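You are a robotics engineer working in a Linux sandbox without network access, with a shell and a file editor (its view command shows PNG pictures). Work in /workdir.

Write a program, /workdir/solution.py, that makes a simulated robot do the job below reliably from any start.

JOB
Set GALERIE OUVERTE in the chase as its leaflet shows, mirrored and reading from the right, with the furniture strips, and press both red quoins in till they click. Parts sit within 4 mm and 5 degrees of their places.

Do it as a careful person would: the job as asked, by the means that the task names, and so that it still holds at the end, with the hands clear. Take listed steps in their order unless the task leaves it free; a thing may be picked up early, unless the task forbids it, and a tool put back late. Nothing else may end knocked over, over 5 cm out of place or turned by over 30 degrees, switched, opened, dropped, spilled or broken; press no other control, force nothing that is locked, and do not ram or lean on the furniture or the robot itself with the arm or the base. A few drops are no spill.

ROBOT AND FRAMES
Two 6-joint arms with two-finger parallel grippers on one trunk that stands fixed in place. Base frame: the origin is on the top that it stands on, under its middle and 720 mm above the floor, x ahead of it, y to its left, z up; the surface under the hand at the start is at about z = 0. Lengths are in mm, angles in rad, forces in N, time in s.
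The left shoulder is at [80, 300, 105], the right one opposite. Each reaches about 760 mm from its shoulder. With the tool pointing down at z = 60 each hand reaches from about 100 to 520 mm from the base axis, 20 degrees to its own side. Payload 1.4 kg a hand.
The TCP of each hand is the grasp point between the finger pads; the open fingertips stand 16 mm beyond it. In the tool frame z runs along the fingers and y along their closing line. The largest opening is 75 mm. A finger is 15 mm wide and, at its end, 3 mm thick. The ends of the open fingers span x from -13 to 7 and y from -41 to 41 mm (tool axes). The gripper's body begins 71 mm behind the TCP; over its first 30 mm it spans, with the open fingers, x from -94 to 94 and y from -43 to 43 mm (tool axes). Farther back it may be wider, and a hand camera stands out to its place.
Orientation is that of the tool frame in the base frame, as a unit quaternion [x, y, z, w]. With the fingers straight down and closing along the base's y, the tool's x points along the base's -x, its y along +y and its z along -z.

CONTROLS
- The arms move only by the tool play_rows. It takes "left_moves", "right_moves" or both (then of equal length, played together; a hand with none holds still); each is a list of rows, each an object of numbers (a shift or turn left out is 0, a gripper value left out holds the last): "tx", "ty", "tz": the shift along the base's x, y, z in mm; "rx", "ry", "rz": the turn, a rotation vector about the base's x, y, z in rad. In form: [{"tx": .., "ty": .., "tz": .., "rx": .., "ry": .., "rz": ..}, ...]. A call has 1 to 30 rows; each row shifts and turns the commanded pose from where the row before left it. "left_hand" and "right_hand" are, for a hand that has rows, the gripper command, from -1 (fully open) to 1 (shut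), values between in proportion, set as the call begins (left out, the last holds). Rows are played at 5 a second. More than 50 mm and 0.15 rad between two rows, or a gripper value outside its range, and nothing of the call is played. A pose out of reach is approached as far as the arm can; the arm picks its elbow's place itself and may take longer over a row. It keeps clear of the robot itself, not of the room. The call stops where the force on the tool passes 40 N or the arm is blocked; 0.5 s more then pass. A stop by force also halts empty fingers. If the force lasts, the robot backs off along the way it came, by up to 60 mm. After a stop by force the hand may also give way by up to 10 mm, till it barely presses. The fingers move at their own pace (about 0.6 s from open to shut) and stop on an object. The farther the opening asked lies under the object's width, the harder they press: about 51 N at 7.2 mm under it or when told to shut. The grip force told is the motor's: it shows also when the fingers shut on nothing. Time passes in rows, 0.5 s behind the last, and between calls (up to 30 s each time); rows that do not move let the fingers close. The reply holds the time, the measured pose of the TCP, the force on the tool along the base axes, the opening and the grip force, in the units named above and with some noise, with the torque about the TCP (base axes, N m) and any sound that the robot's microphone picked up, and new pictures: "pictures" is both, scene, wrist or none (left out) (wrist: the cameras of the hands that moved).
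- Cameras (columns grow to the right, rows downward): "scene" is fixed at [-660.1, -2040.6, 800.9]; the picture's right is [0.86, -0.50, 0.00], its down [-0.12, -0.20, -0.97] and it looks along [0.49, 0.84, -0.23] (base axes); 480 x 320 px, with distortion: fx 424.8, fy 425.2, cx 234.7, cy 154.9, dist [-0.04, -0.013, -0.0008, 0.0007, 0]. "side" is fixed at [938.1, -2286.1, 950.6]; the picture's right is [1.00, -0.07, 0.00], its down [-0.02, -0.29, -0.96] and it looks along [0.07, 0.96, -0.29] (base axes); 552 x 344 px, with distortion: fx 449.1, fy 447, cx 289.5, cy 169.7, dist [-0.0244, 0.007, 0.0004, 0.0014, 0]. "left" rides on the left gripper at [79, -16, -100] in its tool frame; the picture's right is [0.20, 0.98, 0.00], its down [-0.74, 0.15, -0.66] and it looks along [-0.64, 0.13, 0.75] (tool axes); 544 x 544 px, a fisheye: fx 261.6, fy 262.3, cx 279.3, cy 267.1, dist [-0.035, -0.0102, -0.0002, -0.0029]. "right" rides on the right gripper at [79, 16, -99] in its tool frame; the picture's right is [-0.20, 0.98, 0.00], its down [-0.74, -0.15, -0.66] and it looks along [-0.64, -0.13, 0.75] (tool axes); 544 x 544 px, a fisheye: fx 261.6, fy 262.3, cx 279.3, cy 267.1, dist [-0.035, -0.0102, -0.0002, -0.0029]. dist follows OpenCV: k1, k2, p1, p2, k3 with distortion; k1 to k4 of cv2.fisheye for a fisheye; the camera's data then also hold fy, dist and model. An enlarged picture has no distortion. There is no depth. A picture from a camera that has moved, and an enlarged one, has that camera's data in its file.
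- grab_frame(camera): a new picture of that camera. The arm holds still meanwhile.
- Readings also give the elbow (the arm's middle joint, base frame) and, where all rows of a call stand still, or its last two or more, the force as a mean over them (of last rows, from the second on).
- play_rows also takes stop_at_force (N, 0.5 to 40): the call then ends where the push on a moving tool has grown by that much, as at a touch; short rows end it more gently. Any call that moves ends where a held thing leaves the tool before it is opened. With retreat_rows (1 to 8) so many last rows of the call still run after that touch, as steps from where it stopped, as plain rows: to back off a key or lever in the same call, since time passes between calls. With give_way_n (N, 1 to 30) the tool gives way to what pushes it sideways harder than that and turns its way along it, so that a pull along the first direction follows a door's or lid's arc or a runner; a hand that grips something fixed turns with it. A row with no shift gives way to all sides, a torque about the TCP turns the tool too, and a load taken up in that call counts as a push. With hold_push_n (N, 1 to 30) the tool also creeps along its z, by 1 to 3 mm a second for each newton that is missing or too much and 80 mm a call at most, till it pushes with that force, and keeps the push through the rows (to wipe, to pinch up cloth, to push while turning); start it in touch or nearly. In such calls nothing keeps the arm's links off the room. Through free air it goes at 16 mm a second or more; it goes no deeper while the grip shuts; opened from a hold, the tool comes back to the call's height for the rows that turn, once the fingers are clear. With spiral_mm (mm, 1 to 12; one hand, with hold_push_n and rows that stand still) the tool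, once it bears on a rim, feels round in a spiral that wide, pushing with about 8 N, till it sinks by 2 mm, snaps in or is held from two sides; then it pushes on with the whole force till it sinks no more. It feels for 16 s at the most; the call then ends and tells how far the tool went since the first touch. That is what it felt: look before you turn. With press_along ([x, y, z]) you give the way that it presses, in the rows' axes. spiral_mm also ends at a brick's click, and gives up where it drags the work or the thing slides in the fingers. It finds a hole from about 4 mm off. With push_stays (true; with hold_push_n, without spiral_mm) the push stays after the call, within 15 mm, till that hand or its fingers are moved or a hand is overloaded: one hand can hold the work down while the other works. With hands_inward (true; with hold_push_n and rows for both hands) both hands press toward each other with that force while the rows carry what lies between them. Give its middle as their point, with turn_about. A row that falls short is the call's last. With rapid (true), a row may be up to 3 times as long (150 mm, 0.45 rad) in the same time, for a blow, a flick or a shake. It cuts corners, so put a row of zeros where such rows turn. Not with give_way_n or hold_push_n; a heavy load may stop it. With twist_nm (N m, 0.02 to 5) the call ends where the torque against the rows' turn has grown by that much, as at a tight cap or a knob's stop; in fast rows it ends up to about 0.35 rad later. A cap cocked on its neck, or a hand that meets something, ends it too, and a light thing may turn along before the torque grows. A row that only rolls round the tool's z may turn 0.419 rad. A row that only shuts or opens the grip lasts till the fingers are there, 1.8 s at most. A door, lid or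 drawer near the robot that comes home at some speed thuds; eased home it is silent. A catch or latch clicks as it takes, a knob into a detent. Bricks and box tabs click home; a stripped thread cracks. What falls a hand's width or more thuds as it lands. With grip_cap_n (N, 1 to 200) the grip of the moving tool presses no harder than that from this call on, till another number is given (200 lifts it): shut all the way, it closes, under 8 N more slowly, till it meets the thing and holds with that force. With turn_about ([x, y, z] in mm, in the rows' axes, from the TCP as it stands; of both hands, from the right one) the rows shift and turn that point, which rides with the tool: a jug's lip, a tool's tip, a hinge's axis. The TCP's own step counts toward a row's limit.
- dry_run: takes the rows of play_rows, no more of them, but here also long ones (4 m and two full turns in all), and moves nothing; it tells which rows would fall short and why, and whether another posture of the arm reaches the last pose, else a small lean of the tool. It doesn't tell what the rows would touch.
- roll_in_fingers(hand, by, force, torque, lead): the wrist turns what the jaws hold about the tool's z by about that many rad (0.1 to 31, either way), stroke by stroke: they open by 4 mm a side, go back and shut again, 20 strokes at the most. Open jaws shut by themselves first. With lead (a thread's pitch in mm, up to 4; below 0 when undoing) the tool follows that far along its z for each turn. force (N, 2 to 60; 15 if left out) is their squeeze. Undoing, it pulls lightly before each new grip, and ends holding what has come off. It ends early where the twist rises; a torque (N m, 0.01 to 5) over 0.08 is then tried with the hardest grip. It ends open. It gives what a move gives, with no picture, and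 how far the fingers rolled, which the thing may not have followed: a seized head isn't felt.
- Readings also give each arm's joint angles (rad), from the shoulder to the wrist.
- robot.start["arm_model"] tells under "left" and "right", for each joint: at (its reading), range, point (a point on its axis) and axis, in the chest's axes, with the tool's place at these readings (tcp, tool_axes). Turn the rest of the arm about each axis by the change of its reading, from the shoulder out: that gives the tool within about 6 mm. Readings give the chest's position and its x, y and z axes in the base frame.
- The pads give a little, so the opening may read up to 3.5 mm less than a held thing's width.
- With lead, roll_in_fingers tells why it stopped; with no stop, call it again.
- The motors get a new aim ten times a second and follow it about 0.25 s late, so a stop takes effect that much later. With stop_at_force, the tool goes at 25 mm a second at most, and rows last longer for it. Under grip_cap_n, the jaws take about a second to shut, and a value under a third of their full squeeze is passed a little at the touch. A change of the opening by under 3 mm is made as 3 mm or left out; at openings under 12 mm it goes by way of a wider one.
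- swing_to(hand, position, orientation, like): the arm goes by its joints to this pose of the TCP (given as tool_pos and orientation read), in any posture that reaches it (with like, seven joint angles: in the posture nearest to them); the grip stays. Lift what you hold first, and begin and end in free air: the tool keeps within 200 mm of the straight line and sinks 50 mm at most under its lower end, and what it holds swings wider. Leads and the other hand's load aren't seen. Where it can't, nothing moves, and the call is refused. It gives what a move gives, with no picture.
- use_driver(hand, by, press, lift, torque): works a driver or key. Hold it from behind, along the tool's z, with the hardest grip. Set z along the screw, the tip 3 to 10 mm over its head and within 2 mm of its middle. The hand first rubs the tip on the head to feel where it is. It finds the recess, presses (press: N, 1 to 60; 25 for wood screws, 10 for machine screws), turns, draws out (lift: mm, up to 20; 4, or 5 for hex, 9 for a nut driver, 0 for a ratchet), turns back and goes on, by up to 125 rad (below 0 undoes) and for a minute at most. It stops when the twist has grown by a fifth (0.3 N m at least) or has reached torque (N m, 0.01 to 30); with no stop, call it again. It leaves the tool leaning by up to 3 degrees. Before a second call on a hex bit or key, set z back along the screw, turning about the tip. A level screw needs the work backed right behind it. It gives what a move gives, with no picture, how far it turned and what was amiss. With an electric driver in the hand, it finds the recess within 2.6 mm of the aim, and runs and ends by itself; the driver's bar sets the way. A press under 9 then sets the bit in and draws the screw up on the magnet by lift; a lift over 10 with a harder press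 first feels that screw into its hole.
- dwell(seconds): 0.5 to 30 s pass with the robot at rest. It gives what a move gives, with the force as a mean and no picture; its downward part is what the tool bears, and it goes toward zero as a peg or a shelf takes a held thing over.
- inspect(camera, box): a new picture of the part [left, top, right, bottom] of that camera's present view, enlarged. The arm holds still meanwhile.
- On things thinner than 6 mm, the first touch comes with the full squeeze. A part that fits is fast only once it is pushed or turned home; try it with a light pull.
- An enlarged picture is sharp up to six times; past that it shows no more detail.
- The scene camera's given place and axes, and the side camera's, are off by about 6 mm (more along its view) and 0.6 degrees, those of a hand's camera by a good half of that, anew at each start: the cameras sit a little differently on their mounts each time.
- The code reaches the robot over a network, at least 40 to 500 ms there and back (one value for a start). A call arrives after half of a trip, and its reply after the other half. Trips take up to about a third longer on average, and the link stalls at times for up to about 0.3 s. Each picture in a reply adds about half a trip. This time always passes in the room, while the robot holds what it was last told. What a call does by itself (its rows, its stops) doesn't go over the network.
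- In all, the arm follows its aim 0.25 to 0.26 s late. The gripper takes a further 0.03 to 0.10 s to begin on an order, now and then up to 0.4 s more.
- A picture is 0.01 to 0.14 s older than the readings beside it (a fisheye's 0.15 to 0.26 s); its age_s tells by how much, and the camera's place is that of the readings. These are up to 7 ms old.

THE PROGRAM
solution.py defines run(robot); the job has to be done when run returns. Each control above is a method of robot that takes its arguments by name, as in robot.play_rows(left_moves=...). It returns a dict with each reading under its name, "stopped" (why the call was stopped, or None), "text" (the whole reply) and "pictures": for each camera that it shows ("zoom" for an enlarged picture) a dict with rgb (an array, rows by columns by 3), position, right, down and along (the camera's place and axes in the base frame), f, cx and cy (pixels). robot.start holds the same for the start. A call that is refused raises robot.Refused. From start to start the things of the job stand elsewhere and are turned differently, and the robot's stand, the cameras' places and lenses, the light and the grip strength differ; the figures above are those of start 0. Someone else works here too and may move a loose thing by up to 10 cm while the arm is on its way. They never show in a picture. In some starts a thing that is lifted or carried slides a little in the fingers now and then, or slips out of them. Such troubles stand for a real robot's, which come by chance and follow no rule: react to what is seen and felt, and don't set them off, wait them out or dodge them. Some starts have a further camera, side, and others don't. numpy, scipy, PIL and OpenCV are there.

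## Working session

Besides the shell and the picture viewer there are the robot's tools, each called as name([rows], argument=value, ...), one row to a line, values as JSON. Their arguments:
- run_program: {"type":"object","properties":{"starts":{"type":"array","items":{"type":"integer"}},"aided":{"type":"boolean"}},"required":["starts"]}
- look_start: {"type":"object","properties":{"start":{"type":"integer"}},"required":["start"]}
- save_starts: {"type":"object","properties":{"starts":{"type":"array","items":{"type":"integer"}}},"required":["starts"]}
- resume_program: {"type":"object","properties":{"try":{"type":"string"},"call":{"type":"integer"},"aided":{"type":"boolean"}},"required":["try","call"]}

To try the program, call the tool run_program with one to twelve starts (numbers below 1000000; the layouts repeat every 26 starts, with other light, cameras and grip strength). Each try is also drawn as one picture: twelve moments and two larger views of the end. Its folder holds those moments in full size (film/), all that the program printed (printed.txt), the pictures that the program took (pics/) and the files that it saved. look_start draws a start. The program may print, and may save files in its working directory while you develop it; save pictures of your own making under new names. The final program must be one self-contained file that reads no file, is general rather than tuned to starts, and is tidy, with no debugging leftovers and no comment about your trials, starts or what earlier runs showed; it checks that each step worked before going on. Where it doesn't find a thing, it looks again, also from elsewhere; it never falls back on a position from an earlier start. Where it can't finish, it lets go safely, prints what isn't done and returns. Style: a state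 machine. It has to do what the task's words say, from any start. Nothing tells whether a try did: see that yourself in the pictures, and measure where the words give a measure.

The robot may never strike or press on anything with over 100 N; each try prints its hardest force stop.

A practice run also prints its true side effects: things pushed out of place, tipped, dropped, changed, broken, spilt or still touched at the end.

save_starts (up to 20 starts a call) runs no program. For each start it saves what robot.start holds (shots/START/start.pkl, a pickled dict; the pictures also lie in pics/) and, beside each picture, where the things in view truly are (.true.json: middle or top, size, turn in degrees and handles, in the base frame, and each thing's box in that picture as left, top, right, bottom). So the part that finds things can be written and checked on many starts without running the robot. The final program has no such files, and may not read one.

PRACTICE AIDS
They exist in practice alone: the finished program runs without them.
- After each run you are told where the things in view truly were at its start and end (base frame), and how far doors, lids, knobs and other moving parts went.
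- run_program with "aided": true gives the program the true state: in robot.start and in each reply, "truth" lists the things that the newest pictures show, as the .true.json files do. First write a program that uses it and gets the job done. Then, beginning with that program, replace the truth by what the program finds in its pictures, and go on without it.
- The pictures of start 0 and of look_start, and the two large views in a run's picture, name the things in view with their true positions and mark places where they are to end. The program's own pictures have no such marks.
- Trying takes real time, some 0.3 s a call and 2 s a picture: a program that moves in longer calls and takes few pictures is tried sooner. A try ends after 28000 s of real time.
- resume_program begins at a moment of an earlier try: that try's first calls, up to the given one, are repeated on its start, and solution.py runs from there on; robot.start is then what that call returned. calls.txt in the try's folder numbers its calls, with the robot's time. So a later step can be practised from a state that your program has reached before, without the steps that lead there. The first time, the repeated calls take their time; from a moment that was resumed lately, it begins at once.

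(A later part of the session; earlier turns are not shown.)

```bash
cd /workdir/dev; sed -n 1,400p p4_job.py
```

```text
# ---------------------------------------------------------------------------- the forme

LETTER_GAP = 0.27


@dataclass(eq=False)
class Slot:
    """A part's place in the chase's frame.

    The part is lowered a little off its place, shoved against its neighbour while it is held, and
    pushed home once the finger on its far side is out.  Where it only just fits, it is shoved at
    the entry height, over the rim and with its leading edge tilted down, and lowered afterwards.
    slack is the sum of the small gaps between it and the start of its line.
    """
    kind: str
    place: np.ndarray
    shove: np.ndarray
    push: np.ndarray
    entry: float = 0.0
    tilt: float = 0.0
    slack: float = 0.0
    part: Thing = None
    checked: bool = False
    rechecks: int = 0
    fixes: int = 0
    presses: int = 0
    clicked: bool = False

    @property
    def rest_height(self):
        return BOARD_TOP + FLOOR + QUOIN_PROUD * (self.kind == "quoin")


def forme():
    """The slots in the leaflet's order, each line reading from the right."""
    thickness, short_length, _ = BAR_SIZE["short strip"]
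    far, right = HOLLOW[0] / 2, thickness - HOLLOW[1] / 2
    slots = [Slot("short strip", flat(far - short_length / 2, right - thickness / 2, FLOOR, np.pi / 2),
                  AHEAD, RIGHTWARD)]
    for word in ("GALERIE", "OUVERTE"):
        edge = right
        for count, letter in enumerate(word, 1):
            edge += LETTER_GAP + LETTER_WIDTH[letter]
            place = flat(far - LETTER_DEPTH / 2, edge - LETTER_WIDTH[letter] / 2, FLOOR)
            slots.append(Slot(letter, place, RIGHTWARD, AHEAD, slack=count * LETTER_GAP))
        slots[-1].entry = 15.0
        far -= LETTER_DEPTH + thickness
        slots.append(Slot("long strip", flat(far + thickness / 2, right + BAR_SIZE["long strip"][1] / 2, FLOOR),
                          RIGHTWARD, AHEAD, entry=12.5, tilt=0.05))
    return slots + [Slot("quoin", flat(far - BAR_SIZE["quoin"][0] / 2, seat, FLOOR), AHEAD, np.zeros(3),
                         entry=13.5, tilt=0.08) for seat in SEATS]


# ---------------------------------------------------------------------------- routes

TRAVEL_HEIGHT = 72.0    # of the empty tool
CARRY_HEIGHT = 48.0     # of a carried part's underside
HOVER = 34.0            # of the tool over where it grips or lets go
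PARKED = {"left": flat(300, 310, 90, -0.8) @ DOWN, "right": flat(290, -270, 90, 1.0) @ DOWN}
DOMAIN = {"left": (-40.0, np.inf), "right": (-np.inf, 110.0)}      # in y, clear of the other hand
MOST_LEAN = (-0.7, 0.55)    # of the hand about its closing line, with the camera down and up
FINGER_ROOT = (-50.0, -94.0, 9.0, 33.0)
BODY = np.array([(x, y, -68 if x < 30 else -85) for x in np.linspace(-94, 100, 12) for y in range(-60, 61, 15)])


@dataclass
class Route:
    """A way to move a part: hold is the tool's pose in the part's frame.  The goal lies in the
    chase's frame if the route ends in the part's slot, and else in the board's."""
    arm: Arm
    part: Thing
    hold: np.ndarray
    opening: float
    goal: np.ndarray
    into_chase: bool


def at_height(matrix, height):
    return shifted(matrix, z=height - matrix[2, 3])


def hover_over(part, place, hold):
    """The tool's pose for a hold, drawn back upward in the plane of the fingers till they clear the part."""
    tool, top = place @ hold, part.at(place).corners()[:, 2].max()
    way = UP - tool[2, 1] * tool[:3, 1]
    return pose(max(HOVER, top + TIP + 14 - tool[2, 3]) * way / way[2]) @ tool


def lie_of(part):
    """The pose that a part is taken to have: flat on one of its faces, unless it leans well off that."""
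    level = laid_flat(part.pose)
    return part.pose if length(difference(level, part.pose)[3:]) > 0.3 else part.centred(level, part.centre).pose


def width_held(part, hold):
    return np.abs(hold[:3, 1]) @ part.size


def setting_holds(part):
    """The ways to hold a part for setting it.  In the chase there is room for the fingers on two sides only."""
    yaws = (0.0, np.pi) if part.kind == "quoin" else (np.pi / 2, -np.pi / 2)
    clear_of_neighbour = max(0.0, 10.5 - part.size[1] / 2)
    tips = (5.0, 8.0) if "strip" in part.kind else (7.0, 11.0) if part.is_letter else (8.5, 11.5)
    return [flat(0, clear_of_neighbour, height + TIP, yaw) @ DOWN for height in tips for yaw in yaws]


def passing_holds(part, place):
    """The ways to hold a part that lies at a place in any attitude, the plainest first."""
    axes = (0,) if "strip" in part.kind else (1, 0, 2) if part.kind == "quoin" else (0, 1, 2)
    offsets = (0, 35, -35) if "strip" in part.kind else (0,)
    up = place[2, :3]
    for height, lean, offset, axis, sign in itertools.product((5, 11, 17), (0, 0.35, -0.35, MOST_LEAN[1]),
                                                              offsets, axes, (-1, 1)):
        closing = sign * np.eye(3)[axis]
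        if abs(closing @ up) < 0.6:
            down = (closing @ up * closing - up) / length(np.cross(closing, up))
            depth = 0.5 / np.abs(down / part.size).max()
            tip = height + 9 * abs(lean)
            if tip < 2 * depth - 4:
                frame = pose((0, offset, part.size[2] / 2), np.c_[np.cross(closing, down), closing, down])
                yield frame @ pose((depth - tip) * UP) @ turn((0, lean, 0)) @ pose(-TIP * UP)


def ways_down(hold):
    """The attitudes in which a part that is held so can be let go, the most upright first.

    Where the hand can't lean far enough to lay it flat, it is stood on an edge, from which it
    drops on to the face.
    """
    for up in (UP, RIGHTWARD, -RIGHTWARD, AHEAD, -AHEAD, -UP):
        lean = np.arctan2(up @ hold[:3, 0], -up @ hold[:3, 2])
        allowed = np.clip(lean, *MOST_LEAN)
        if abs(up @ hold[:3, 1]) < 0.5 and abs(lean - allowed) < 0.4:
            yield raising(hold[:3, :3] @ (np.sin(allowed), 0, -np.cos(allowed)))


def hand_points(opening, margin):
    """Points all over both fingers, grown by a margin, and on the hand's body, in the tool's frame."""
    sections = np.r_[np.linspace(*FINGER[:2], 10), np.linspace(FINGER[1], FINGER_ROOT, 8)]
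    fingers = [(x, side * (opening / 2 + y), height + margin) for height, back, front, thickness in sections
               for x in np.linspace(back - margin, front + margin, 8)
               for y in (0, thickness + margin) for side in (-1, 1)]
    return np.r_[fingers, BODY]


def opening_for(scene, part, place, hold):
    """An opening with which the hand gets down to a part at a place, or None."""
    for room, margin in ((22, 3.0), (14, 2.0), (9, 1.0), (6, 0.0)):
        opening = min(width_held(part, hold) + room, FULL_OPENING)
        if scene.is_clear(apply(place @ hold, hand_points(opening, margin)), part):
            return opening
    return None


def access(scene, arm, part, place, hold, margin=0.025):
    """As opening_for, if the arm also reaches the hold and the air above it, this far from its joints' limits."""
    tool, (low, high) = place @ hold, DOMAIN[arm.side]
    way = (tool, shifted(hover_over(part, place, hold), z=2))
    is_reached = low < tool[1, 3] < high and arm.clears_shoulder(tool) and all(arm.reaches(at, margin) for at in way)
    return opening_for(scene, part, place, hold) if is_reached else None


def setting_route(scene, arm, part, place, slot, margin=0.025):
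    """The route that takes a part from a place straight to its slot, or None."""
    goals = (slot.place, slot.place @ HALF_TURN) if "strip" in part.kind else (slot.place,)
    for hold, goal in itertools.product(setting_holds(part), goals if tilt_of(place) < 0.1 else ()):
        faces_well = abs(yaw_of(goal @ hold) - np.pi / 4) < 1
        opening = faces_well and access(scene, arm, part, place, hold, margin)
        if opening and arm.reaches(hover_over(part, scene.chase.pose @ goal, hold), 0.025):
            return Route(arm, part, hold, opening, goal, True)
    return None


def moves_left(scene, arms, part, place, slot, margin):
    """How many moves over the board a part at a place needs at most before it can be set."""
    quarters = quarters_of(place)
    if not quarters:
        return 0 if setting_route(scene, arms["right"], part, place, slot, margin) else 1
    righting = [hold for hold in passing_holds(part, place) if quarters_of(next(ways_down(hold), place)) < quarters]
    is_ready = any(access(scene, arm, part, place, hold, margin) for hold in righting for arm in arms.values())
    return 2 * quarters + (not is_ready)


def free_places(scene, part, attitude, toward):
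    """Places on the board with room around a part in an attitude, those on its way to a pose first."""
    spots = apply(scene.board.pose, square_grid(BOARD_TOP * UP, 15, 25.0).reshape(-1, 3))
    yaws = np.arange(-4, 4) * np.pi / 4
    distances = np.linalg.norm(spots - part.centre, axis=1) + 1.3 * np.linalg.norm(spots - toward[:3, 3], axis=1)
    turning = np.abs(wrap(yaws - yaw_of(toward))) + 0.5 * np.abs(wrap(yaws - yaw_of(part.pose)))
    for index in np.argsort(distances[:, None] + 60 * turning, axis=None):
        stand_in = part.stood(turn(yaws[index % len(yaws)] * UP) @ attitude, spots[index // len(yaws)])
        on_board = apply(inverse(scene.board.pose), stand_in.corners(12))[:, :2]
        if np.all(np.abs(on_board) < scene.board.size[:2] / 2) and scene.is_free(stand_in.corners(22), part):
            yield stand_in.pose


def come_to_rest(part):
    """The pose in which a part that is let go over the board ends."""
    return part.stood(laid_flat(part.pose), (*part.centre[:2], BOARD_TOP)).pose


def passing_route(scene, arms, part, slot):
    """A route to a free place from which a part is nearer to being set, or None."""
    now, toward = lie_of(part), scene.chase.pose @ slot.place
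    left = moves_left(scene, arms, part, now, slot, 0.025)
    for hold, arm in itertools.product(passing_holds(part, now), arms.values()):
        attitude = next(ways_down(hold), None)
        is_useful = attitude is not None and 2 * quarters_of(attitude) < left
        opening = is_useful and access(scene, arm, part, now, hold)
        for place in free_places(scene, part, attitude, toward) if opening else []:
            if (access(scene, arm, part, place, hold, 0.075)
                    and moves_left(scene, arms, part, come_to_rest(part.at(place)), slot, 0.075) < left):
                return Route(arm, part, hold, opening, place, False)
    return None


def route_for(scene, arms, part, slot):
    """A route that brings a part to its slot, else one that brings it nearer, or None."""
    return setting_route(scene, arms["right"], part, lie_of(part), slot) or passing_route(scene, arms, part, slot)


# ---------------------------------------------------------------------------- the job

BACK_OFF, GAP, BEYOND = 4.0, 8.5, 3.5
MOST_TRIES = 24     # at one slot, counting detours and troubles
MOST_FIXES = 10     # pushes and new settings of one part
MOST_RECHECKS = 3
MOST_PRESSES = 4
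# Ways in which a held part may have slid: along the tool's x and z, and about its y.
SLIDES = ((0, 0, 0), (0, 5, 0), (0, 10, 0), (7, 0, 0), (-7, 0, 0),
          (0, 0, 0.2), (0, 0, -0.2), (0, 3, 0.4), (0, 3, -0.4))
# For each round of views over the board: their shift ahead and outward, and their yaw.
SURVEYS = ((0, 0, 0.0), (0, 40, 0.7), (0, -40, -0.7), (0, 0, 1.3), (-70, 70, -0.3), (-70, -40, 1.0))


class Trouble(Exception):
    """A step has not gone as it should, and the job has to recover."""


class State(enum.Enum):
    FIND_BOARD = enum.auto()
    SURVEY = enum.auto()
    CHOOSE = enum.auto()
    PICK = enum.auto()
    PUT_ASIDE = enum.auto()
    SET = enum.auto()
    CHECK = enum.auto()
    PUSH = enum.auto()
    INSPECT = enum.auto()
    PRESS = enum.auto()
    RECOVER = enum.auto()
    FINISH = enum.auto()
    DONE = enum.auto()


class Job:
    """The state machine: each state is the method of its name, and returns the next state."""

    def __init__(self, robot):
        self.robot = robot
        self.arms = {side: Arm(robot, side) for side in ("right", "left")}
        self.arm = self.arms["right"]
        self.scene = None
        self.slots, self.amiss = forme(), []
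        self.slot = self.route = None
        self.tried_places, self.doubts_forme = [], False
        self.tries = self.surveys = self.unclear_looks = self.failed_looks = 0

    def step(self, state):
        if self.tries >= MOST_TRIES:
            state = State.FINISH
        try:
            return getattr(self, state.name.lower())()
        except (Trouble, self.robot.Refused) as trouble:
            print(f"{state.name}: {trouble}")
            self.tries += 1
            self.doubts_forme |= state is State.SET
            if state is State.FINISH:
                return State.FINISH if self.tries < MOST_TRIES + 6 else State.DONE
            return State.RECOVER if self.scene else State.FINISH

    # ---- moving

    def use(self, arm):
        """Makes an arm the working one, with the other out of its way."""
        for other in self.arms.values():
            if other is not arm and length(difference(other.tool, PARKED[other.side])[:3]) > 30:
                self.arm = other
                self.travel(PARKED[other.side])
        self.arm = arm

    def expect(self, ran):
        if self.arm.has_lost_hold():
            raise Trouble(f"the {self.arm.held.kind} has slipped out of the fingers")
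        if not ran:
            raise Trouble(self.arm.reply["stopped"] or "a pose was out of reach")

    def rise(self, height):
        if self.arm.tool[2, 3] < height - 6:
            self.expect(self.arm.fly(at_height(self.arm.tool, height), 15))

    def travel(self, tool, opening=None):
        self.rise(min(tool[2, 3], TRAVEL_HEIGHT))
        self.expect(self.arm.fly(tool, 30 if self.arm.held else 40, opening))

    def carry_to(self, place):
        """Brings the held part over a place on the board, and higher up if it is turned over on the way."""
        arm = self.arm
        height = CARRY_HEIGHT + 8 * abs(tilt_of(place) - tilt_of(arm.held.pose))
        self.rise(arm.tool[2, 3] + height - arm.held.foot[2])
        self.travel(shifted(place, z=height - BOARD_TOP) @ inverse(arm.grip))

    def overview(self, spot, yaw):
        """Goes high over a spot with open fingers, leaning outward to spare the wrist's range."""
        outward = np.r_[spot[:2] - self.arm.pivots[0, :2], 0]
        lean = turn(0.15 * np.cross(outward, UP) / length(outward))
        for inward, height in ((0, 115), (0, 95), (30, 90), (60, 90), (100, 90)):
            place = np.r_[spot[:2], height] - inward * outward / length(outward)
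            tool = pose(place) @ lean @ turn(yaw * UP) @ DOWN
            if self.arm.reaches(tool, 0.05):
                return self.travel(tool, FULL_OPENING)
        raise Trouble("there is no way to look from above")

    def creep(self, tool, pace, tolerance=None):
        """Moves slowly to a pose among the things; gives how far the tool ends from it."""
        self.expect(self.arm.move(tool, pace))
        if tolerance:
            self.expect(self.arm.settle(tool, tolerance))
        return difference(self.arm.tool, tool)[:3]

    def release(self, room):
        arm, part = self.arm, self.arm.held
        arm.held = None
        self.expect(arm.set_fingers(arm.width + room))
        self.rise(max(TRAVEL_HEIGHT - 6, part.corners()[:, 2].max() + TIP + 12))
        return part

    def place_nearby(self):
        """A free place on the board, not yet tried, that the working hand can put its part on."""
        arm, part, hold = self.arm, self.arm.held, inverse(self.arm.grip)
        for attitude in ways_down(hold):
            for place in free_places(self.scene, part, attitude, part.pose):
                is_new = all(length((place - other)[:2, 3]) > 40 for other in self.tried_places)
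                if is_new and access(self.scene, arm, part, place, hold):
                    return place
        raise Trouble("there is no free place on the board")

    def setting_pose(self, shove, height, tilt=0.0):
        """The tool's pose with the held part this far beyond its slot and over the chase's floor."""
        slot = self.slot
        step = np.r_[shove * slot.shove - GAP * slot.push + height * UP, tilt * np.cross(UP, slot.shove)]
        return self.scene.chase.pose @ nudged(self.route.goal, step) @ inverse(self.arm.grip)

    # ---- looking

    def view(self):
        reply = self.robot.grab_frame(camera=self.arm.side)
        return self.arm.view_in(reply["pictures"][self.arm.side])

    def look(self, unsure=None, lost=None):
        """Takes a picture, and brings the scene, the tool's pose and the grip up to date.

        unsure is a part that may have slid from where it is thought to be, and lost a kind of part
        that may lie anywhere and anyhow.
        """
        arm, scene, view = self.arm, self.scene, self.view()
        held = [arm.held] if arm.held else []
        found = scene.locate(view, held)
        self.failed_looks = 0 if found else self.failed_looks + 1
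        if not found:
            raise Trouble("the picture doesn't show the things that it should")
        arm.learn(view.pose @ inverse(arm.mount))
        if unsure:
            before = unsure.pose
            found[unsure] = best_fit(view, scene.without(unsure), unsure, [(before, SLID, 0)])
            if found[unsure].share < 0.5:
                unsure.pose = before
        if arm.held:
            found[arm.held] = self.measure_grip(view)
        scene.forget_missing(view, held, found)
        scene.discover(view, held, lost)
        return view, found

    def look_at_chase(self, unsure=None):
        was = self.scene.chase
        view, found = self.look(unsure)
        if self.scene.chase is not was:
            raise Trouble("the chase is not where it was")
        return view, found

    def measure_grip(self, view):
        """Finds how the held part sits between the fingers, where it may have slid or swung."""
        arm, axes = self.arm, np.abs(self.arm.tool[:3, :3])
        loose = np.r_[axes @ (4, 0.6, 4), axes @ (0.012, 0.1, 0.012)]
        guesses = [(arm.tool @ arm.grip, GRIPPED, 0.0)]
        guesses += [(arm.tool @ pose((x, 0, z)) @ turn((0, swing, 0)) @ arm.grip, loose,
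                     0.16 if x or z or swing else 0.08) for x, z, swing in SLIDES]
        found = best_fit(view, self.scene.things, arm.held, guesses, 0.84)
        if found.share > 0.5:
            arm.grip = inverse(arm.tool) @ arm.held.pose
```

```bash
cd /workdir/dev; sed -n 400,760p p4_job.py
```

```text
            arm.grip = inverse(arm.tool) @ arm.held.pose
        arm.held.pose = arm.tool @ arm.grip
        return found

    def confirm(self, part):
        """Makes sure from close by that a loose part is what and where it was thought to be."""
        scene, planned = self.scene, lie_of(part)
        view, found = self.look(part)
        if part in scene.loose and tilt_of(planned) < 0.1:
            read = part.is_letter and identify(view, scene.without(part), part.foot, [(list(LETTER_WIDTH), 8)])
            if read and not is_alike(read, part):
                scene.forget(part)
                scene.add(read)
                raise Trouble(f"what was taken for the {part.kind} reads otherwise")
            if not read and min(found[part].share, found[part].both_ways + 0.15) < 0.5:
                scene.forget(part)
        if part not in scene.loose or length(difference(lie_of(part), planned) * (1, 1, 1, 0, 0, 60)) > 8:
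            raise Trouble(f"the {part.kind} is not where it was")

    # ---- judging

    def needed(self):
        return Counter(slot.kind for slot in self.slots if not slot.part)

    def at_hand(self):
        return Counter(part.kind for part in self.scene.loose)

    def missing(self):
        """The kinds of thing that are still needed and whose whereabouts are not known."""
        return list(self.needed() - self.at_hand()) + ["chase"] * (not self.scene.chase)

    def lost(self):
        """The kind of part that the present slot needs, if none is known."""
        return self.slot.kind if self.slot and not self.slot.part and self.slot.kind in self.missing() else None

    def misplacement(self, slot, part):
        """How far a part is off a slot, as a shift and a turn in the chase's frame."""
        error = difference(inverse(self.scene.chase.pose) @ lie_of(part), slot.place)
        error[5] = wrap(error[5], np.pi if part.kind in BAR_SIZE else 2 * np.pi)
        return error

    def is_within(self, slot, part, shift, angle, lean=0.1):
        """Tells whether a part lies on the chase's floor, this near to a slot."""
        error = self.misplacement(slot, part)
        return error[2] < 5 and length(error[:2]) < shift and abs(error[5]) < angle and length(error[3:5]) < lean

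    def is_pushable(self, slot, part):
        """Tells whether a push can bring a part home.  A strip may lean on the ridges of the quoins' seats."""
        return part.kind != "quoin" and self.is_within(slot, part, 18, 0.25, 0.6 if "strip" in part.kind else 0.25)

    def is_home(self, slot):
        error = self.misplacement(slot, slot.part)[:3]
        if slot.kind == "quoin":
            return slot.clicked or (self.is_within(slot, slot.part, 3.5, 0.06) and abs(error[1]) < 1.3)
        return self.is_within(slot, slot.part, 3.2, 0.045) and -error @ slot.shove < 2.8 and -error @ slot.push < 1.6

    def correct(self, slot, axes):
        """Takes a slot's part to lie flat, and at its place along and about some of the chase's axes."""
        chase, step = self.scene.chase.pose, -self.misplacement(slot, slot.part) * axes
        slot.part.pose = chase @ nudged(inverse(chase) @ lie_of(slot.part), step)

    def fill(self, slot, part):
        self.scene.forget(part)
        self.scene.set.append(part)
        slot.part = part

    def reopen(self, slot, is_seen):
        self.scene.set.remove(slot.part)
        if is_seen:
            self.scene.add(slot.part)
        slot.part, slot.checked, slot.clicked = None, False, False

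    # ---- states

    def find_board(self):
        """Finds the board with both cameras, and ties both arms to its frame."""
        read, seen = [], []
        for arm, side in zip(self.arms.values(), (-1, 1)):
            self.arm, camera = arm, None
            arm.unlearn()
            for x, y in ((280, 310), (280, 390), (350, 310), (240, 310), (380, 400), (300, 220)):
                self.overview(np.array([x, side * y]), 0.0)
                view = self.view()
                eye, camera = view.eye[:2], camera_over_board(view)
                if camera is not None:
                    break
            else:
                raise Trouble("the board is not to be seen")
            read.append(complex(*eye))
            seen.append(camera)
        on_board = [complex(*camera[:2, 3]) for camera in seen]
        yaw = np.angle((read[1] - read[0]) / (on_board[1] - on_board[0]))
        middle = np.mean(read) - np.exp(1j * yaw) * np.mean(on_board)
        self.scene = Scene(MODELS["board"].at(flat(middle.real, middle.imag, 0, yaw)))
        for arm, camera in zip(self.arms.values(), seen):
            arm.learn(self.scene.board.pose @ camera @ inverse(arm.mount))
        self.surveys = self.failed_looks = 0
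        return State.SURVEY

    def survey(self):
        """Looks over the board until all that is needed is found, from other places each time."""
        ahead, outward, yaw = SURVEYS[self.surveys]
        self.surveys += 1
        misread = self.at_hand() - self.needed()
        self.scene.loose = [part for part in self.scene.loose if part.kind not in misread]
        for side, (x, y) in itertools.product((-1, 1), ((-45, 270), (60, 270), (35, 130), (-45, 90))):
            if self.missing():
                self.use(self.arms["right" if side < 0 else "left"])
                self.overview(apply(self.scene.board.pose, (x + ahead, side * (y + outward), 0)), -side * yaw)
                self.look(lost=self.lost() if self.tries or self.surveys > 1 else None)
        return State.CHOOSE

    def choose(self):
        """Picks the next slot, a part for it and the way to bring it there."""
        scene = self.scene
        self.slot = slot = next((slot for slot in self.slots if not slot.checked), None)
        may_survey = self.surveys < len(SURVEYS)
        if not scene.chase:
            return State.SURVEY if may_survey else State.FINISH
        if not slot or self.doubts_forme:
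            return State.INSPECT
        if slot.part:
            return State.CHECK
        if (self.lost() and may_survey) or (self.missing() and not self.surveys):
            return State.SURVEY
        parts = sorted((part for part in scene.loose if part.kind == slot.kind),
                       key=lambda part: length(part.centre - scene.chase.centre))
        if parts and self.is_pushable(slot, parts[0]):
            self.fill(slot, parts[0])
            return State.CHECK
        self.route = next(filter(None, (route_for(scene, self.arms, part, slot) for part in parts)), None)
        if self.route:
            self.surveys = 0
            return State.PICK
        scene.loose = [part for part in scene.loose if part not in parts]
        return State.SURVEY if may_survey else State.FINISH

    def pick(self):
        """Goes over the route's part, makes sure of it and grips it."""
        route, scene, part = self.route, self.scene, self.route.part
        self.use(route.arm)
        arm = self.arm
        self.travel(hover_over(part, lie_of(part), route.hold), route.opening)
        self.confirm(part)
        if not scene.chase:
            raise Trouble("the chase is not where it was")
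        if not opening_for(scene, part, lie_of(part), route.hold):
            raise Trouble(f"there is no room for the fingers at the {part.kind}")
        scene.forget(part)
        if length(self.creep(lie_of(part) @ route.hold, 12, (1.5, 1.5, 1.5))) > 5:
            raise Trouble(f"the fingers don't get down beside the {part.kind}")
        arm.width = width_held(part, route.hold)
        self.expect(arm.set_fingers(0))
        if abs(arm.opening + 0.7 - arm.width) > 2.5:
            self.expect(arm.set_fingers(route.opening))
            raise Trouble(f"the fingers have not shut on the {part.kind}")
        squared = difference(inverse(arm.tool) @ part.pose, inverse(route.hold)) * (1, 0, 1, 0, 1, 0)
        arm.held, arm.grip, self.tried_places = part, nudged(inverse(route.hold), squared), []
        return State.SET if route.into_chase else State.PUT_ASIDE

    def put_aside(self):
        """Stands the held part on a free place of the board."""
        arm, goal = self.arm, self.route.goal
        self.tried_places.append(goal)
        self.carry_to(goal)
        self.look()
        is_free = self.scene.is_free(arm.held.at(goal).corners(15))
        if not is_free or not access(self.scene, arm, arm.held, goal, inverse(arm.grip), 0):
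            raise Trouble("the place on the board won't do")
        early = self.creep(goal @ inverse(arm.grip), 12, (3, 3, 1.5))[2]
        if early > 11:
            raise Trouble(f"the {arm.held.kind} doesn't get down to the board")
        if early > 4:
            self.creep(shifted(goal, z=early - 2) @ inverse(arm.grip), 12)
        part = self.release(12)
        self.tries += 1
        if quarters_of(goal):
            return State.RECOVER
        part.pose = come_to_rest(part)
        self.scene.add(part)
        return State.CHOOSE

    def set(self):
        """Lowers the held part beside its slot, shoves it against its neighbour and lets go."""
        arm, slot, tool = self.arm, self.slot, self.setting_pose
        self.travel(tool(-BACK_OFF, CARRY_HEIGHT - BOARD_TOP - FLOOR))
        self.look_at_chase()
        slide = difference(arm.grip, inverse(self.route.hold))
        if abs(slide[2]) > 5 or abs(slide[4]) > 0.13 or ("strip" not in slot.kind and abs(slide[0]) > 4.5):
            raise Trouble(f"the {slot.kind} has slid in the fingers")
        back, before = BACK_OFF, self.slots[self.slots.index(slot) - 1]
        if arm.held.is_letter and before.kind in LETTER_WIDTH:
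            back += max(0.0, -self.misplacement(before, before.part)[:3] @ slot.shove)
        self.creep(tool(-back, LETTER_HEIGHT + 3, slot.tilt), 12, (1.2, 1.2, 3))
        if self.creep(tool(-back, slot.entry + 0.5, slot.tilt), 9, (1.5, 1.5, 1.5 if slot.entry else 3))[2] > 5:
            raise Trouble(f"the {slot.kind} meets something on its way down")
        self.creep(tool(slot.slack + BEYOND, slot.entry + 0.5, slot.tilt), 4)
        if slot.kind == "quoin":
            self.line_up_quoin()
        elif slot.entry and self.creep(tool(slot.slack + BEYOND - 1, -1.5), 5, (9, 9, 5))[2] > 7.5:
            raise Trouble(f"the {slot.kind} doesn't go in")
        self.fill(slot, self.release(12 if slot.kind == "quoin" else 4))
        slot.part.pose = at_height(lie_of(slot.part), slot.rest_height)
        return State.CHECK

    def line_up_quoin(self):
        """Holds the quoin just over the two ridges of its seat, and centres it between them."""
        if self.creep(self.setting_pose(0.5, 5), 5, (9, 9, 2.5))[2] > 4:
            raise Trouble("the quoin doesn't go in")
        self.look_at_chase()
        self.expect(self.arm.settle(self.setting_pose(-1, 5), (5, 0.4, 1.5)))

    def check(self):
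        """Looks how the part lies: it is at home, or wants a push, or has to be taken up again."""
        slot, scene, part = self.slot, self.scene, self.slot.part
        if self.arm.side == "left" or length((part.centre - self.arm.tool[:3, 3])[:2]) > 60:
            self.use(self.arms["right"])
            self.overview(part.centre, 0.8)
        view, found = self.look_at_chase(part)
        seen, foot = part, (*part.centre[:2], slot.rest_height)
        if found[part].share <= 0.6:
            seen = identify(view, scene.without(part), foot, [([part.kind], 15)], least_gain=0)
        self.unclear_looks = 0 if seen else (self.unclear_looks + 1) % 3
        if self.unclear_looks:
            raise Trouble(f"the {part.kind} doesn't show clearly")
        if not seen and not scene.may_be_there(view, [], part):
            self.reopen(slot, False)
            raise Trouble(f"the {part.kind} is not in its slot")
        part.pose = (seen or part).pose
        if slot.kind == "long strip" and self.is_pushable(slot, part):
            self.correct(slot, (0, 1, 0, 0, 0, 0))      # on the floor it has no play along its length
        if not self.is_home(slot) and slot.fixes < MOST_FIXES:
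            slot.fixes += 1
            if self.is_pushable(slot, part):
                return State.PUSH
            if route_for(scene, self.arms, part, slot):
                self.reopen(slot, True)
                return State.CHOOSE
            raise Trouble(f"the {part.kind} is off its place, with no room for the fingers")
        slot.checked, self.tries = True, 0
        return State.CHOOSE

    def push(self):
        """Pushes the part to its stop, with the flat of the shut fingertips."""
        slot, part = self.slot, self.slot.part
        error = self.misplacement(slot, part)[:3] * (1, 1, 0)
        way = slot.shove if -error @ slot.shove > 2.8 and not slot.entry else slot.push
        lag = -error @ way
        face = slot.place[:3, 3] + error - way * (np.abs(way @ slot.place[:3, :3]) @ part.size / 2)
        room = np.abs(way[:2]) @ HOLLOW / 2 + face @ way

        def tool(advance, height):
            yaw = np.arctan2(way[1], way[0]) + np.pi / 2
            return self.scene.chase.pose @ flat(*(face + advance * way + (height + TIP) * UP), yaw) @ DOWN
        start = -min(11.0, room / 2)
        self.travel(tool(start, LETTER_HEIGHT + 8), 0)
        if room < 20:
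            self.creep(tool(start, LETTER_HEIGHT + 2), 9, (1.2, 3, 3))
        if self.creep(tool(start, 7), 9, (2.5, 2.5, 2))[2] > 8:
            raise Trouble(f"the fingertips don't get down beside the {part.kind}")
        self.creep(tool(lag - 5 + BEYOND, 7), 5)
        self.correct(slot, np.r_[np.abs(way[:2]), 1, 0, 0, 1])
        self.creep(tool(lag - 5 - BACK_OFF, 8), 10)
        self.rise(TRAVEL_HEIGHT)
        return State.CHECK

    def inspect(self):
        """Looks over the whole forme: after trouble in it, before the quoins are pressed and afterwards."""
        self.use(self.arms["right"])
        self.overview(apply(self.scene.chase.pose, 25 * AHEAD), 0.0)
        _, found = self.look_at_chase()
        self.doubts_forme = False
        self.amiss = [slot for slot in self.slots if slot.part and (
            not self.is_within(slot, slot.part, 3.8, 0.08)
            or (found[slot.part].sight > 30 and found[slot.part].share < 0.35))]
        for slot in self.amiss:
            if slot.rechecks < MOST_RECHECKS:
                slot.checked, slot.rechecks = False, slot.rechecks + 1
        if not all(slot.checked for slot in self.slots):
            return State.CHOOSE
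        self.slot = next((slot for slot in self.slots
                          if slot.kind == "quoin" and not slot.clicked and slot.presses < MOST_PRESSES), None)
        return State.PRESS if self.slot else State.FINISH

    def press(self):
        """Presses a quoin down, harder step by step, until it clicks."""
        arm, slot = self.arm, self.slot

        def tool(height):
            return lie_of(slot.part) @ flat(0, 0, slot.part.size[2] + TIP + height, np.pi / 2) @ DOWN
        self.travel(tool(22), 0)
        self.look_at_chase()
        self.creep(tool(5), 8, (1.5, 1.5, 3))
        arm.has_clicked, slot.presses = False, slot.presses + 1
        for depth in range(10, 60, 4):
            if not arm.move(tool(-depth), 4):
                arm.aim = shifted(arm.aim, z=-5)    # after a stop, the command is the bent arm's reading
                break
            if arm.has_clicked or arm.force[2] > 37:
                break
        arm.move(tool(0), 12)
        slot.clicked = arm.has_clicked
        self.travel(tool(35))
        if slot.clicked:
            slot.part.pose = at_height(slot.part.pose, BOARD_TOP + FLOOR)
            return State.INSPECT
        if slot.presses < MOST_PRESSES and route_for(self.scene, self.arms, slot.part, slot):
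            self.reopen(slot, True)
        raise Trouble("the quoin has not clicked")

    def recover(self):
        """Gets the hand out from among the things, puts down what it holds or else looks anew."""
        arm = self.arm
        if arm.has_lost_hold():
            arm.held = None
        if arm.held:
            self.route.goal = self.place_nearby()
            return State.PUT_ASIDE
        self.rise(TRAVEL_HEIGHT)
        if self.failed_looks > 2 and not self.scene.set:
            return State.FIND_BOARD
        self.overview(arm.tool[:3, 3], (0.0, 0.8, yaw_of(arm.tool))[self.tries % 3])
        self.look(lost=self.lost())
        return State.CHOOSE

    def finish(self):
        """Puts down what is still held, on a free place or else where the hand is, and draws both hands back."""
        arm = self.arm
        if arm.held and not arm.has_lost_hold():
            if self.tries < MOST_TRIES + 3:
                self.tried_places.append(self.place_nearby())
                self.carry_to(self.tried_places[-1])
            foot = arm.held.foot
            arm.move(shifted(arm.tool, z=height_under(self.scene.things, foot) - foot[2]), 8)
            self.release(12)
        arm.held = None
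        for arm in self.arms.values():
            self.arm = arm
            self.travel(shifted(PARKED[arm.side], z=30), FULL_OPENING)
        return State.DONE

    def undone(self):
        """What is not done, in words."""
        faults = []
        for number, slot in enumerate(self.slots, 1):
            fault = ("is not set" if not slot.part else "doesn't sit in its place" if slot in self.amiss
                     else "has not clicked" if slot.kind == "quoin" and not slot.clicked else None)
            if fault:
                faults.append(f"part {number} ({slot.kind}) {fault}")
        return faults


def run(robot):
    job, state = Job(robot), State.FIND_BOARD
    while state is not State.DONE:
        state = job.step(state)
    print("Not done: " + "; ".join(job.undone()) if job.undone() else "The forme is set and locked.")
```

```bash
cd /workdir/dev; cat p1_model.py; cat build.sh; cat sub.py; cat wrap.py
```

```text
"""Sets GALERIE OUVERTE in the chase, adds the furniture and presses the quoins home.

The hand cameras are located against a model of the things on the board, so that every
move is made in the board's frame and not by the motors' readings alone.  The right hand
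sets all parts; the left hand passes over those that lie beyond the right one's reach.

    FIND_BOARD -> SURVEY -> CHOOSE -> PICK -> PUT_ASIDE -> CHOOSE       a part is passed on
                            CHOOSE -> PICK -> SET -> CHECK <-> PUSH     a part is set
                            CHOOSE -> INSPECT <-> PRESS, then FINISH    the forme is locked

A step that goes wrong leads through RECOVER back to CHOOSE.
Lengths are in mm and angles in rad.
"""
import copy
import enum
import itertools
from collections import Counter
from dataclasses import dataclass
from typing import NamedTuple

import cv2
import numpy as np
from scipy.spatial.transform import Rotation

# ---------------------------------------------------------------------------- poses

AHEAD, RIGHTWARD, UP = np.array([(1.0, 0, 0), (0, -1.0, 0), (0, 0, 1.0)])


def pose(position=(0, 0, 0), rotation=None):
    matrix = np.eye(4)
    matrix[:3, 3] = position
    if rotation is not None:
        matrix[:3, :3] = rotation
    return matrix


def turn(vector):
    return pose(rotation=Rotation.from_rotvec(vector).as_matrix())


def flat(x, y, z, yaw=0.0):
    return pose((x, y, z)) @ turn((0, 0, yaw))


def inverse(matrix):
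    return pose(-matrix[:3, :3].T @ matrix[:3, 3], matrix[:3, :3].T)


def apply(matrix, points):
    return np.asarray(points, float) @ matrix[:3, :3].T + matrix[:3, 3]


def nudged(matrix, step):
    """The pose shifted by step[:3] and turned about its own origin by step[3:]."""
    return pose(matrix[:3, 3] + step[:3], turn(step[3:])[:3, :3] @ matrix[:3, :3])


def difference(matrix, other):
    """The step that nudges other to matrix."""
    rotation = Rotation.from_matrix(matrix[:3, :3] @ other[:3, :3].T)
    return np.r_[matrix[:3, 3] - other[:3, 3], rotation.as_rotvec()]


def yaw_of(matrix):
    return np.arctan2(-matrix[0, 1], matrix[1, 1])


def wrap(angle, period=2 * np.pi):
    return (angle + period / 2) % period - period / 2


def length(vector):
    return float(np.linalg.norm(vector))


def raising(direction):
    """The least turn that makes a direction point up."""
    axis = np.cross(direction, UP)
    angle = np.arctan2(length(axis), direction[2])
    return turn(angle * (axis / length(axis) if length(axis) > 1e-9 else AHEAD))


def tilt_of(matrix):
    return np.arccos(np.clip(matrix[2, 2], -1, 1))


def quarters_of(matrix):
    """By how many quarter turns a thing has fallen over."""
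    return round(tilt_of(matrix) / (np.pi / 2))


def laid_flat(matrix):
    """The nearest attitude in which a box lies on one of its faces."""
    axis = np.abs(matrix[2, :3]).argmax()
    return raising(matrix[:3, axis] * np.sign(matrix[2, axis])) @ pose(rotation=matrix[:3, :3])


# ---------------------------------------------------------------------------- the things
# A thing's origin is the middle of its underside.  As set in the chase, its x points
# away from the robot and its y to the left.

BOARD_TOP = 12.0
BOARD_SIZE = (318.0, 798.0, 12.0)
LEAFLET_FOOT, LEAFLET_SLOPE = 168.0, 0.58      # they lean back from behind the board
CHASE_SIZE = (168.0, 234.0, 16.0)
HOLLOW = (138.0, 204.0)
FLOOR = 3.0
SEATS = (-55.0, 55.0)
QUOIN_PROUD = 2.2
LETTER_DEPTH, LETTER_HEIGHT, SHOULDER = 42.0, 23.0, 20.0
LETTER_WIDTH = {"G": 31.0, "A": 33.0, "L": 25.6, "E": 24.0, "R": 29.5, "I": 17.5,
                "O": 27.7, "U": 26.4, "V": 30.0, "T": 23.0}
BAR_SIZE = {"long strip": (17.0, 186.0, 16.0), "short strip": (17.0, 119.0, 16.0),
            "quoin": (18.0, 50.0, 18.0)}

#GLYPHS#

# Usual colours of the materials: lit from above, and on a side.
COLOURS = {
    "table": ((98, 122, 97), (98, 122, 97)),
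    "board": ((201, 166, 108), (105, 80, 42)),
    "wood": ((198, 156, 94), (113, 78, 36)),
    "ink": ((75, 71, 63), (34, 25, 16)),
    "iron": ((112, 112, 107), (29, 30, 29)),
    "outer iron": ((112, 112, 107), (72, 57, 35)),
    "white": ((175, 172, 162), (90, 90, 86)),
    "mark": ((177, 60, 52), (177, 60, 52)),
    "long strip": ((160, 102, 60), (54, 28, 10)),
    "short strip": ((130, 72, 53), (53, 29, 20)),
    "quoin": ((190, 76, 68), (81, 24, 14)),
}
MATERIAL = {name: 2 * index for index, name in enumerate(COLOURS)}
PALETTE = np.array([colour for pair in COLOURS.values() for colour in pair], float)
GLYPH_SCALE = 8


def block(size, centre=(0.0, 0.0), foot=0.0):
    low = np.array([centre[0] - size[0] / 2, centre[1] - size[1] / 2, foot])
    return low, low + size


def points_along(start, end, spacing, margin):
    span = length(end - start)
    count = max(int((span - 2 * margin) / spacing), 1)
    share = (margin + (np.arange(count) + 0.5) * (span - 2 * margin) / count) / span
    return start + share[:, None] * (end - start), np.tile((end - start) / span, (count, 1))


def box_edges(low, high, spacing, top_only=False):
    ring = np.array([(low[0], low[1]), (high[0], low[1]), (high[0], high[1]), (low[0], high[1])])
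    lines = []
    for here, there in zip(ring, np.roll(ring, -1, axis=0)):
        lines.append((np.r_[here, high[2]], np.r_[there, high[2]]))
        if not top_only:
            lines.append((np.r_[here, low[2]], np.r_[there, low[2]]))
            lines.append((np.r_[here, low[2]], np.r_[here, high[2]]))
    return [points_along(a, b, spacing, 1.2) for a, b in lines if length(b - a) > 3]


class Thing:
    """A rigid thing made of boxes, with points on its edges for fitting it to pictures."""

    def __init__(self, kind, place=None):
        self.kind = kind
        self.pose = np.eye(4) if place is None else place
        self.is_letter = kind in LETTER_WIDTH
        self.glyph = None
        if kind == "board":
            self.size = np.array(BOARD_SIZE)
            self.boxes = [(*block(self.size), "board")]
            edges = box_edges(*block(self.size), 5.0)
        elif kind == "chase":
            edges = self._shape_chase()
        elif self.is_letter:
            self.size = np.array([LETTER_DEPTH, LETTER_WIDTH[kind], LETTER_HEIGHT])
            body = block((*self.size[:2], SHOULDER))
            self.boxes = [(*body, "wood")]
            edges = box_edges(*body, 3.0)
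        else:
            self.size = np.array(BAR_SIZE[kind])
            self.boxes = [(*block(self.size), kind)]
            edges = box_edges(*block(self.size), 2.0)
            if kind == "quoin":
                stripe = block((2.4, 44.0, 0.05), foot=self.size[2])
                self.boxes.append((*stripe, "white"))
                edges += box_edges(*stripe, 3.0, top_only=True)
        self.relief_from = sum(len(points) for points, _ in edges)
        if self.is_letter and kind in GLYPHS:
            edges += self._shape_glyph()
        self.points = np.vstack([points for points, _ in edges])
        self.tangents = np.vstack([tangents for _, tangents in edges])

    def _shape_chase(self):
        self.size = np.array(CHASE_SIZE)
        depth, width, height = CHASE_SIZE
        rim = (depth - HOLLOW[0]) / 2
        self.boxes = [(*block((depth, width, FLOOR)), "iron")]
        for side in (-1, 1):
            self.boxes.append((*block((rim, width, height), (side * (depth - rim) / 2, 0)), "iron"))
            self.boxes.append((*block((depth, rim, height), (0, side * (width - rim) / 2)), "iron"))
            self.boxes.append((*block((0.1, width, height), (side * depth / 2, 0)), "outer iron"))
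            self.boxes.append((*block((depth, 0.1, height), (0, side * width / 2)), "outer iron"))
        edges = box_edges(*block(self.size), 2.5)
        edges += box_edges(*block((*HOLLOW, height)), 2.5, top_only=True)
        for seat in SEATS:
            mark = block((4.0, 50.0, 0.05), (-HOLLOW[0] / 2 - 4.0, seat), height)
            self.boxes.append((*mark, "mark"))
            edges += box_edges(*mark, 2.5, top_only=True)
            for side in (-1, 1):
                tick = block((16.0, 2.5, 3.0), (-HOLLOW[0] / 2 + 8.0, seat + side * 27.0), FLOOR)
                self.boxes.append((*tick, "white"))
        return edges

    def _shape_glyph(self):
        outlines = [np.array(ring.split(), float).reshape(-1, 2) / 10 for ring in GLYPHS[self.kind]]
        self.glyph = np.zeros((48 * GLYPH_SCALE, 48 * GLYPH_SCALE), np.uint8)
        cv2.fillPoly(self.glyph, [np.round((ring[:, ::-1] + 24) * GLYPH_SCALE).astype(np.int32)
                                  for ring in outlines], 1)
        edges = []
        for ring in outlines:
            corners = np.c_[ring, np.full(len(ring), LETTER_HEIGHT)]
            for a, b in zip(corners, np.roll(corners, -1, axis=0)):
                if length(b - a) > 1.5:
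                    edges.append(points_along(a, b, 1.6, 0.5))
        return edges

    def inked(self, points):
        cell = np.clip(np.round((points[:, :2] + 24) * GLYPH_SCALE), 0, len(self.glyph) - 1).astype(int)
        return self.glyph[cell[:, 0], cell[:, 1]] > 0

    def edges_from(self, eye):
        """Edge points and their directions in the board's frame, as they show from the eye."""
        points = self.points.copy()
        relief, along = points[self.relief_from:], self.tangents[self.relief_from:]
        to_eye = apply(inverse(self.pose), eye) - relief
        facing = along[:, 1] * to_eye[:, 0] - along[:, 0] * to_eye[:, 1] > 0
        relief[facing, 2] = SHOULDER
        return apply(self.pose, points), self.tangents @ self.pose[:3, :3].T

    def hit(self, eye, rays):
        """For each ray, the distance to this thing and the index of the colour met there."""
        eye, rays = apply(inverse(self.pose), eye), rays @ self.pose[:3, :3]
        rays = np.where(np.abs(rays) < 1e-9, 1e-9, rays)
        distance, colour = np.full(len(rays), np.inf), np.zeros(len(rays), int)
        for low, high, material in self.boxes:
            first, second = (low - eye) / rays, (high - eye) / rays
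            entries = np.minimum(first, second)
            entry = entries.max(axis=1)
            met = (entry <= np.maximum(first, second).min(axis=1)) & (entry > 0) & (entry < distance)
            distance[met] = entry[met]
            colour[met] = MATERIAL[material] + (np.abs(self.pose[2, entries[met].argmax(axis=1)]) < 0.7)
        if self.glyph is not None:
            for level in np.linspace(LETTER_HEIGHT, SHOULDER + 0.05, 4):
                entry = (level - eye[2]) / rays[:, 2]
                met = (entry > 0) & (entry < distance) & self.inked(eye + entry[:, None] * rays)
                distance[met] = entry[met]
                colour[met] = MATERIAL["ink"] + (level < LETTER_HEIGHT or self.pose[2, 2] < 0.7)
        return distance, colour

    def at(self, place):
        twin = copy.copy(self)
        twin.pose = place
        return twin

    @property
    def centre(self):
        return apply(self.pose, (0, 0, self.size[2] / 2))

    @property
    def foot(self):
        """The point under the thing's middle that is level with its lowest corner."""
        return self.centre - UP * (np.abs(self.pose[2, :3]) @ self.size / 2)

    def centred(self, attitude, centre):
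        return self.at(pose(centre - self.at(attitude).centre) @ attitude)

    def stood(self, attitude, foot):
        return self.at(pose(foot - self.at(attitude).foot) @ attitude)

    def holds(self, points):
        """Which of these points lie inside the thing."""
        local = apply(inverse(self.pose), points)
        return np.any([np.all((low < local) & (local < high), axis=1) for low, high, _ in self.boxes], axis=0)

    def fills(self, other):
        """Tells whether the thing takes up much of another's room."""
        inner = other.centre + (other.corners(-4) - other.centre) * np.linspace(0, 1, 6)[:, None, None]
        return self.holds(inner.reshape(-1, 3)).mean() > 0.2

    def corners(self, margin=0.0):
        signs = np.array(list(itertools.product((-1, 1), repeat=3)))
        return self.centre + (signs * (self.size / 2 + margin)) @ self.pose[:3, :3].T


def cast(things, eye, rays):
    """For each ray: the distance, the index of the thing (-1 for the table) and the colour met."""
    distance = eye[2] / np.maximum(-rays[:, 2], 1e-6)
    owner, colour = np.full(len(rays), -1), np.full(len(rays), MATERIAL["table"])
    for index, thing in enumerate(things):
        offset = thing.centre - eye
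        near = np.flatnonzero(offset @ offset - (rays @ offset) ** 2 < thing.size @ thing.size / 4 + 1)
        if len(near):
            reach, met_colour = thing.hit(eye, rays[near])
            met = reach < distance[near]
            distance[near[met]], owner[near[met]], colour[near[met]] = reach[met], index, met_colour[met]
    return distance, owner, colour


#!/bin/bash
cd /workdir/dev
python3 - <<'PY'
import os
s=''.join(open(f).read() for f in ('p1_model.py','p2_vision.py','p2b_detect.py','p3_arm.py','p4_job.py') if os.path.exists(f))
s=s.replace('#GLYPHS#\n',open('glyphs.txt').read() if os.path.exists('glyphs.txt') else 'GLYPHS = {}\n')
open('main.py','w').write(s.rstrip()+'\n')
PY
def sub(f,*pairs):
    s=open(f).read()
    for a,b in pairs:
        assert s.count(a)==1,(f,a,s.count(a))
        s=s.replace(a,b)
    open(f,'w').write(s)
"""dev wrapper: logging, look dumps, checkpoints"""
from harness import *
from dbg import *
import time,traceback
N={'look':0}
def install(robot):
    Job=M.Job
    for name in('creep','travel','rise'):
        def mk(name,f):
            def g(s,target,*a,**k):
                n=robot.n
                try: return f(s,target,*a,**k)
                finally:
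                    A=s.arm
                    if robot.n>n and name!='rise': print('    %-6s c%d(%d) %s err'%(name,robot.n,robot.n-n,A.side[0]),(difference(A.tool,target)*DEG).round(1),'aim-rd',difference(A.aim,A.read)[:3].round(1),'F',A.force,'w',A.opening)
            return g
        setattr(Job,name,mk(name,getattr(Job,name)))
    look0=Job.look; view0=Job.view
    def view(s):
        v=view0(s); s._v=v; N['look']+=1; A=s.arm
        sc=s.scene
        d=dict(pic=v.picture,pose=v.pose,mount=A.mount,opening=A.opening,side=A.side,read=A.read,joints=A.joints,call=robot.n,
               things=[(t.kind,t.pose,RESTING if t is not sc.board else KNOWN) for t in sc.things] if sc else [],held=(A.held.kind,A.tool@A.grip) if A.held else None,nset=len(sc.set) if sc else 0)
        pickle.dump(d,open('l%03d.pkl'%robot.n,'wb')); return v
    def look(s,unsure=None,lost=None):
        A=s.arm; before=A.tool; old={t:t.pose for t in s.scene.things}; g0=A.grip; t0=time.process_time()
        v,q=look0(s,unsure,lost); n=sum(a for a,b,_ in q.values())
        print('  look c%d n %d %.2f innov'%(robot.n,n,sum(a*b for a,b,_ in q.values())/n),(difference(A.tool,before)*DEG).round(1),'%.1fs'%(time.process_time()-t0),
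              'low:',['%s %d %.2f'%(t.kind,a,b) for t,(a,b,_) in q.items() if a>30 and b<.6])
        if A.held: print('     held',A.held.kind,np.array(q[A.held]),(difference(A.grip,g0)*DEG).round(1))
        for t in [unsure] if unsure else []: print('     unsure',t.kind,np.array(q[t]),(difference(t.pose,old[t])*DEG).round(1))
        for t in s.scene.things:
            if t not in old: print('     NEW',t.kind,t.centre.round(0),'%.0f'%np.degrees(yaw_of(t.pose)),'up',t.pose[2,:3].round(1))
        for t in old:
            if t not in s.scene.things: print('     GONE',t.kind,t.pose[:3,3].round(0),np.array(q[t]))
        cv2.imwrite('v%03d.jpg'%robot.n,draw(v,s.scene.things+([A.held] if A.held else []))[...,::-1])
        return v,q
    Job.view=view; Job.look=look
def run(robot,**k):
    out=sys.stdout; sys.stdout=open('log.txt','w',buffering=1)
    try: r=run1(robot,**k)
    except Exception: r=traceback.format_exc(); print(r)
    sys.stdout.close(); sys.stdout=out; print(r)
def run1(robot,ck=None,upto=None,hook=None):
    robot=Proxy(robot,0); install(robot)
    if ck:
        job,state,robot.n=load(ck,robot)
        for a in job.arms.values(): a.take(robot.start)
    else: job,state=M.Job(robot),State.FIND_BOARD
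    while state is not State.DONE:
        job._v=None
        for a in job.arms.values(): a.reply={k:v for k,v in a.reply.items() if k!='pictures'}
        if state in(State.CHOOSE,State.SET,State.RECOVER,State.PRESS,State.CHECK): dump((job,state,robot.n),'ck%03d_%s.pkl'%(robot.n,state.name),robot)
        t0=time.process_time(); old=state
        print('== %s c%d t%.0f'%(state.name,robot.n,robot.t),(job.slot.kind,job.slots.index(job.slot)) if job.slot and state is not State.CHOOSE else '')
        if hook: state=hook(job,state,robot) or state
        state=job.step(state)
        if old is State.CHOOSE and state is State.PICK:
            r=job.route; print('   route',r.arm.side,r.part.kind,r.part.pose[:2,3].round(),'toolyaw %.0f'%np.degrees(yaw_of(r.part.pose@r.hold)),'open',round(r.opening),'lean %.2f'%np.arcsin((lie_of(r.part)@r.hold)[2,0]),'tilt %.1f>%.1f'%(tilt_of(r.part.pose),tilt_of(r.goal)),'chase' if r.into_chase else ('aside',r.goal[:2,3].round(),round(np.degrees(yaw_of(r.goal)))),'%.1fs'%(time.process_time()-t0))
        if old is State.CHECK and job.slot.part and job.scene.chase: print('   off slot',(job.misplacement(job.slot,job.slot.part)*DEG).round(1))
        if old is State.INSPECT and job.scene.chase and all(s.part for s in job.slots): print('   INSPECT',[s.kind for s in job.amiss],'worst',np.abs([job.misplacement(s,s.part)*DEG for s in job.slots]).max(0).round(1))
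        if upto and state is State.CHOOSE and sum(s.part is not None for s in job.slots)>=upto: break
    print('RESULT',job.undone() or 'all done','t %.0f'%robot.t)
    return '%s t %.0f'%(job.undone()[:3] or 'all done',robot.t)
```

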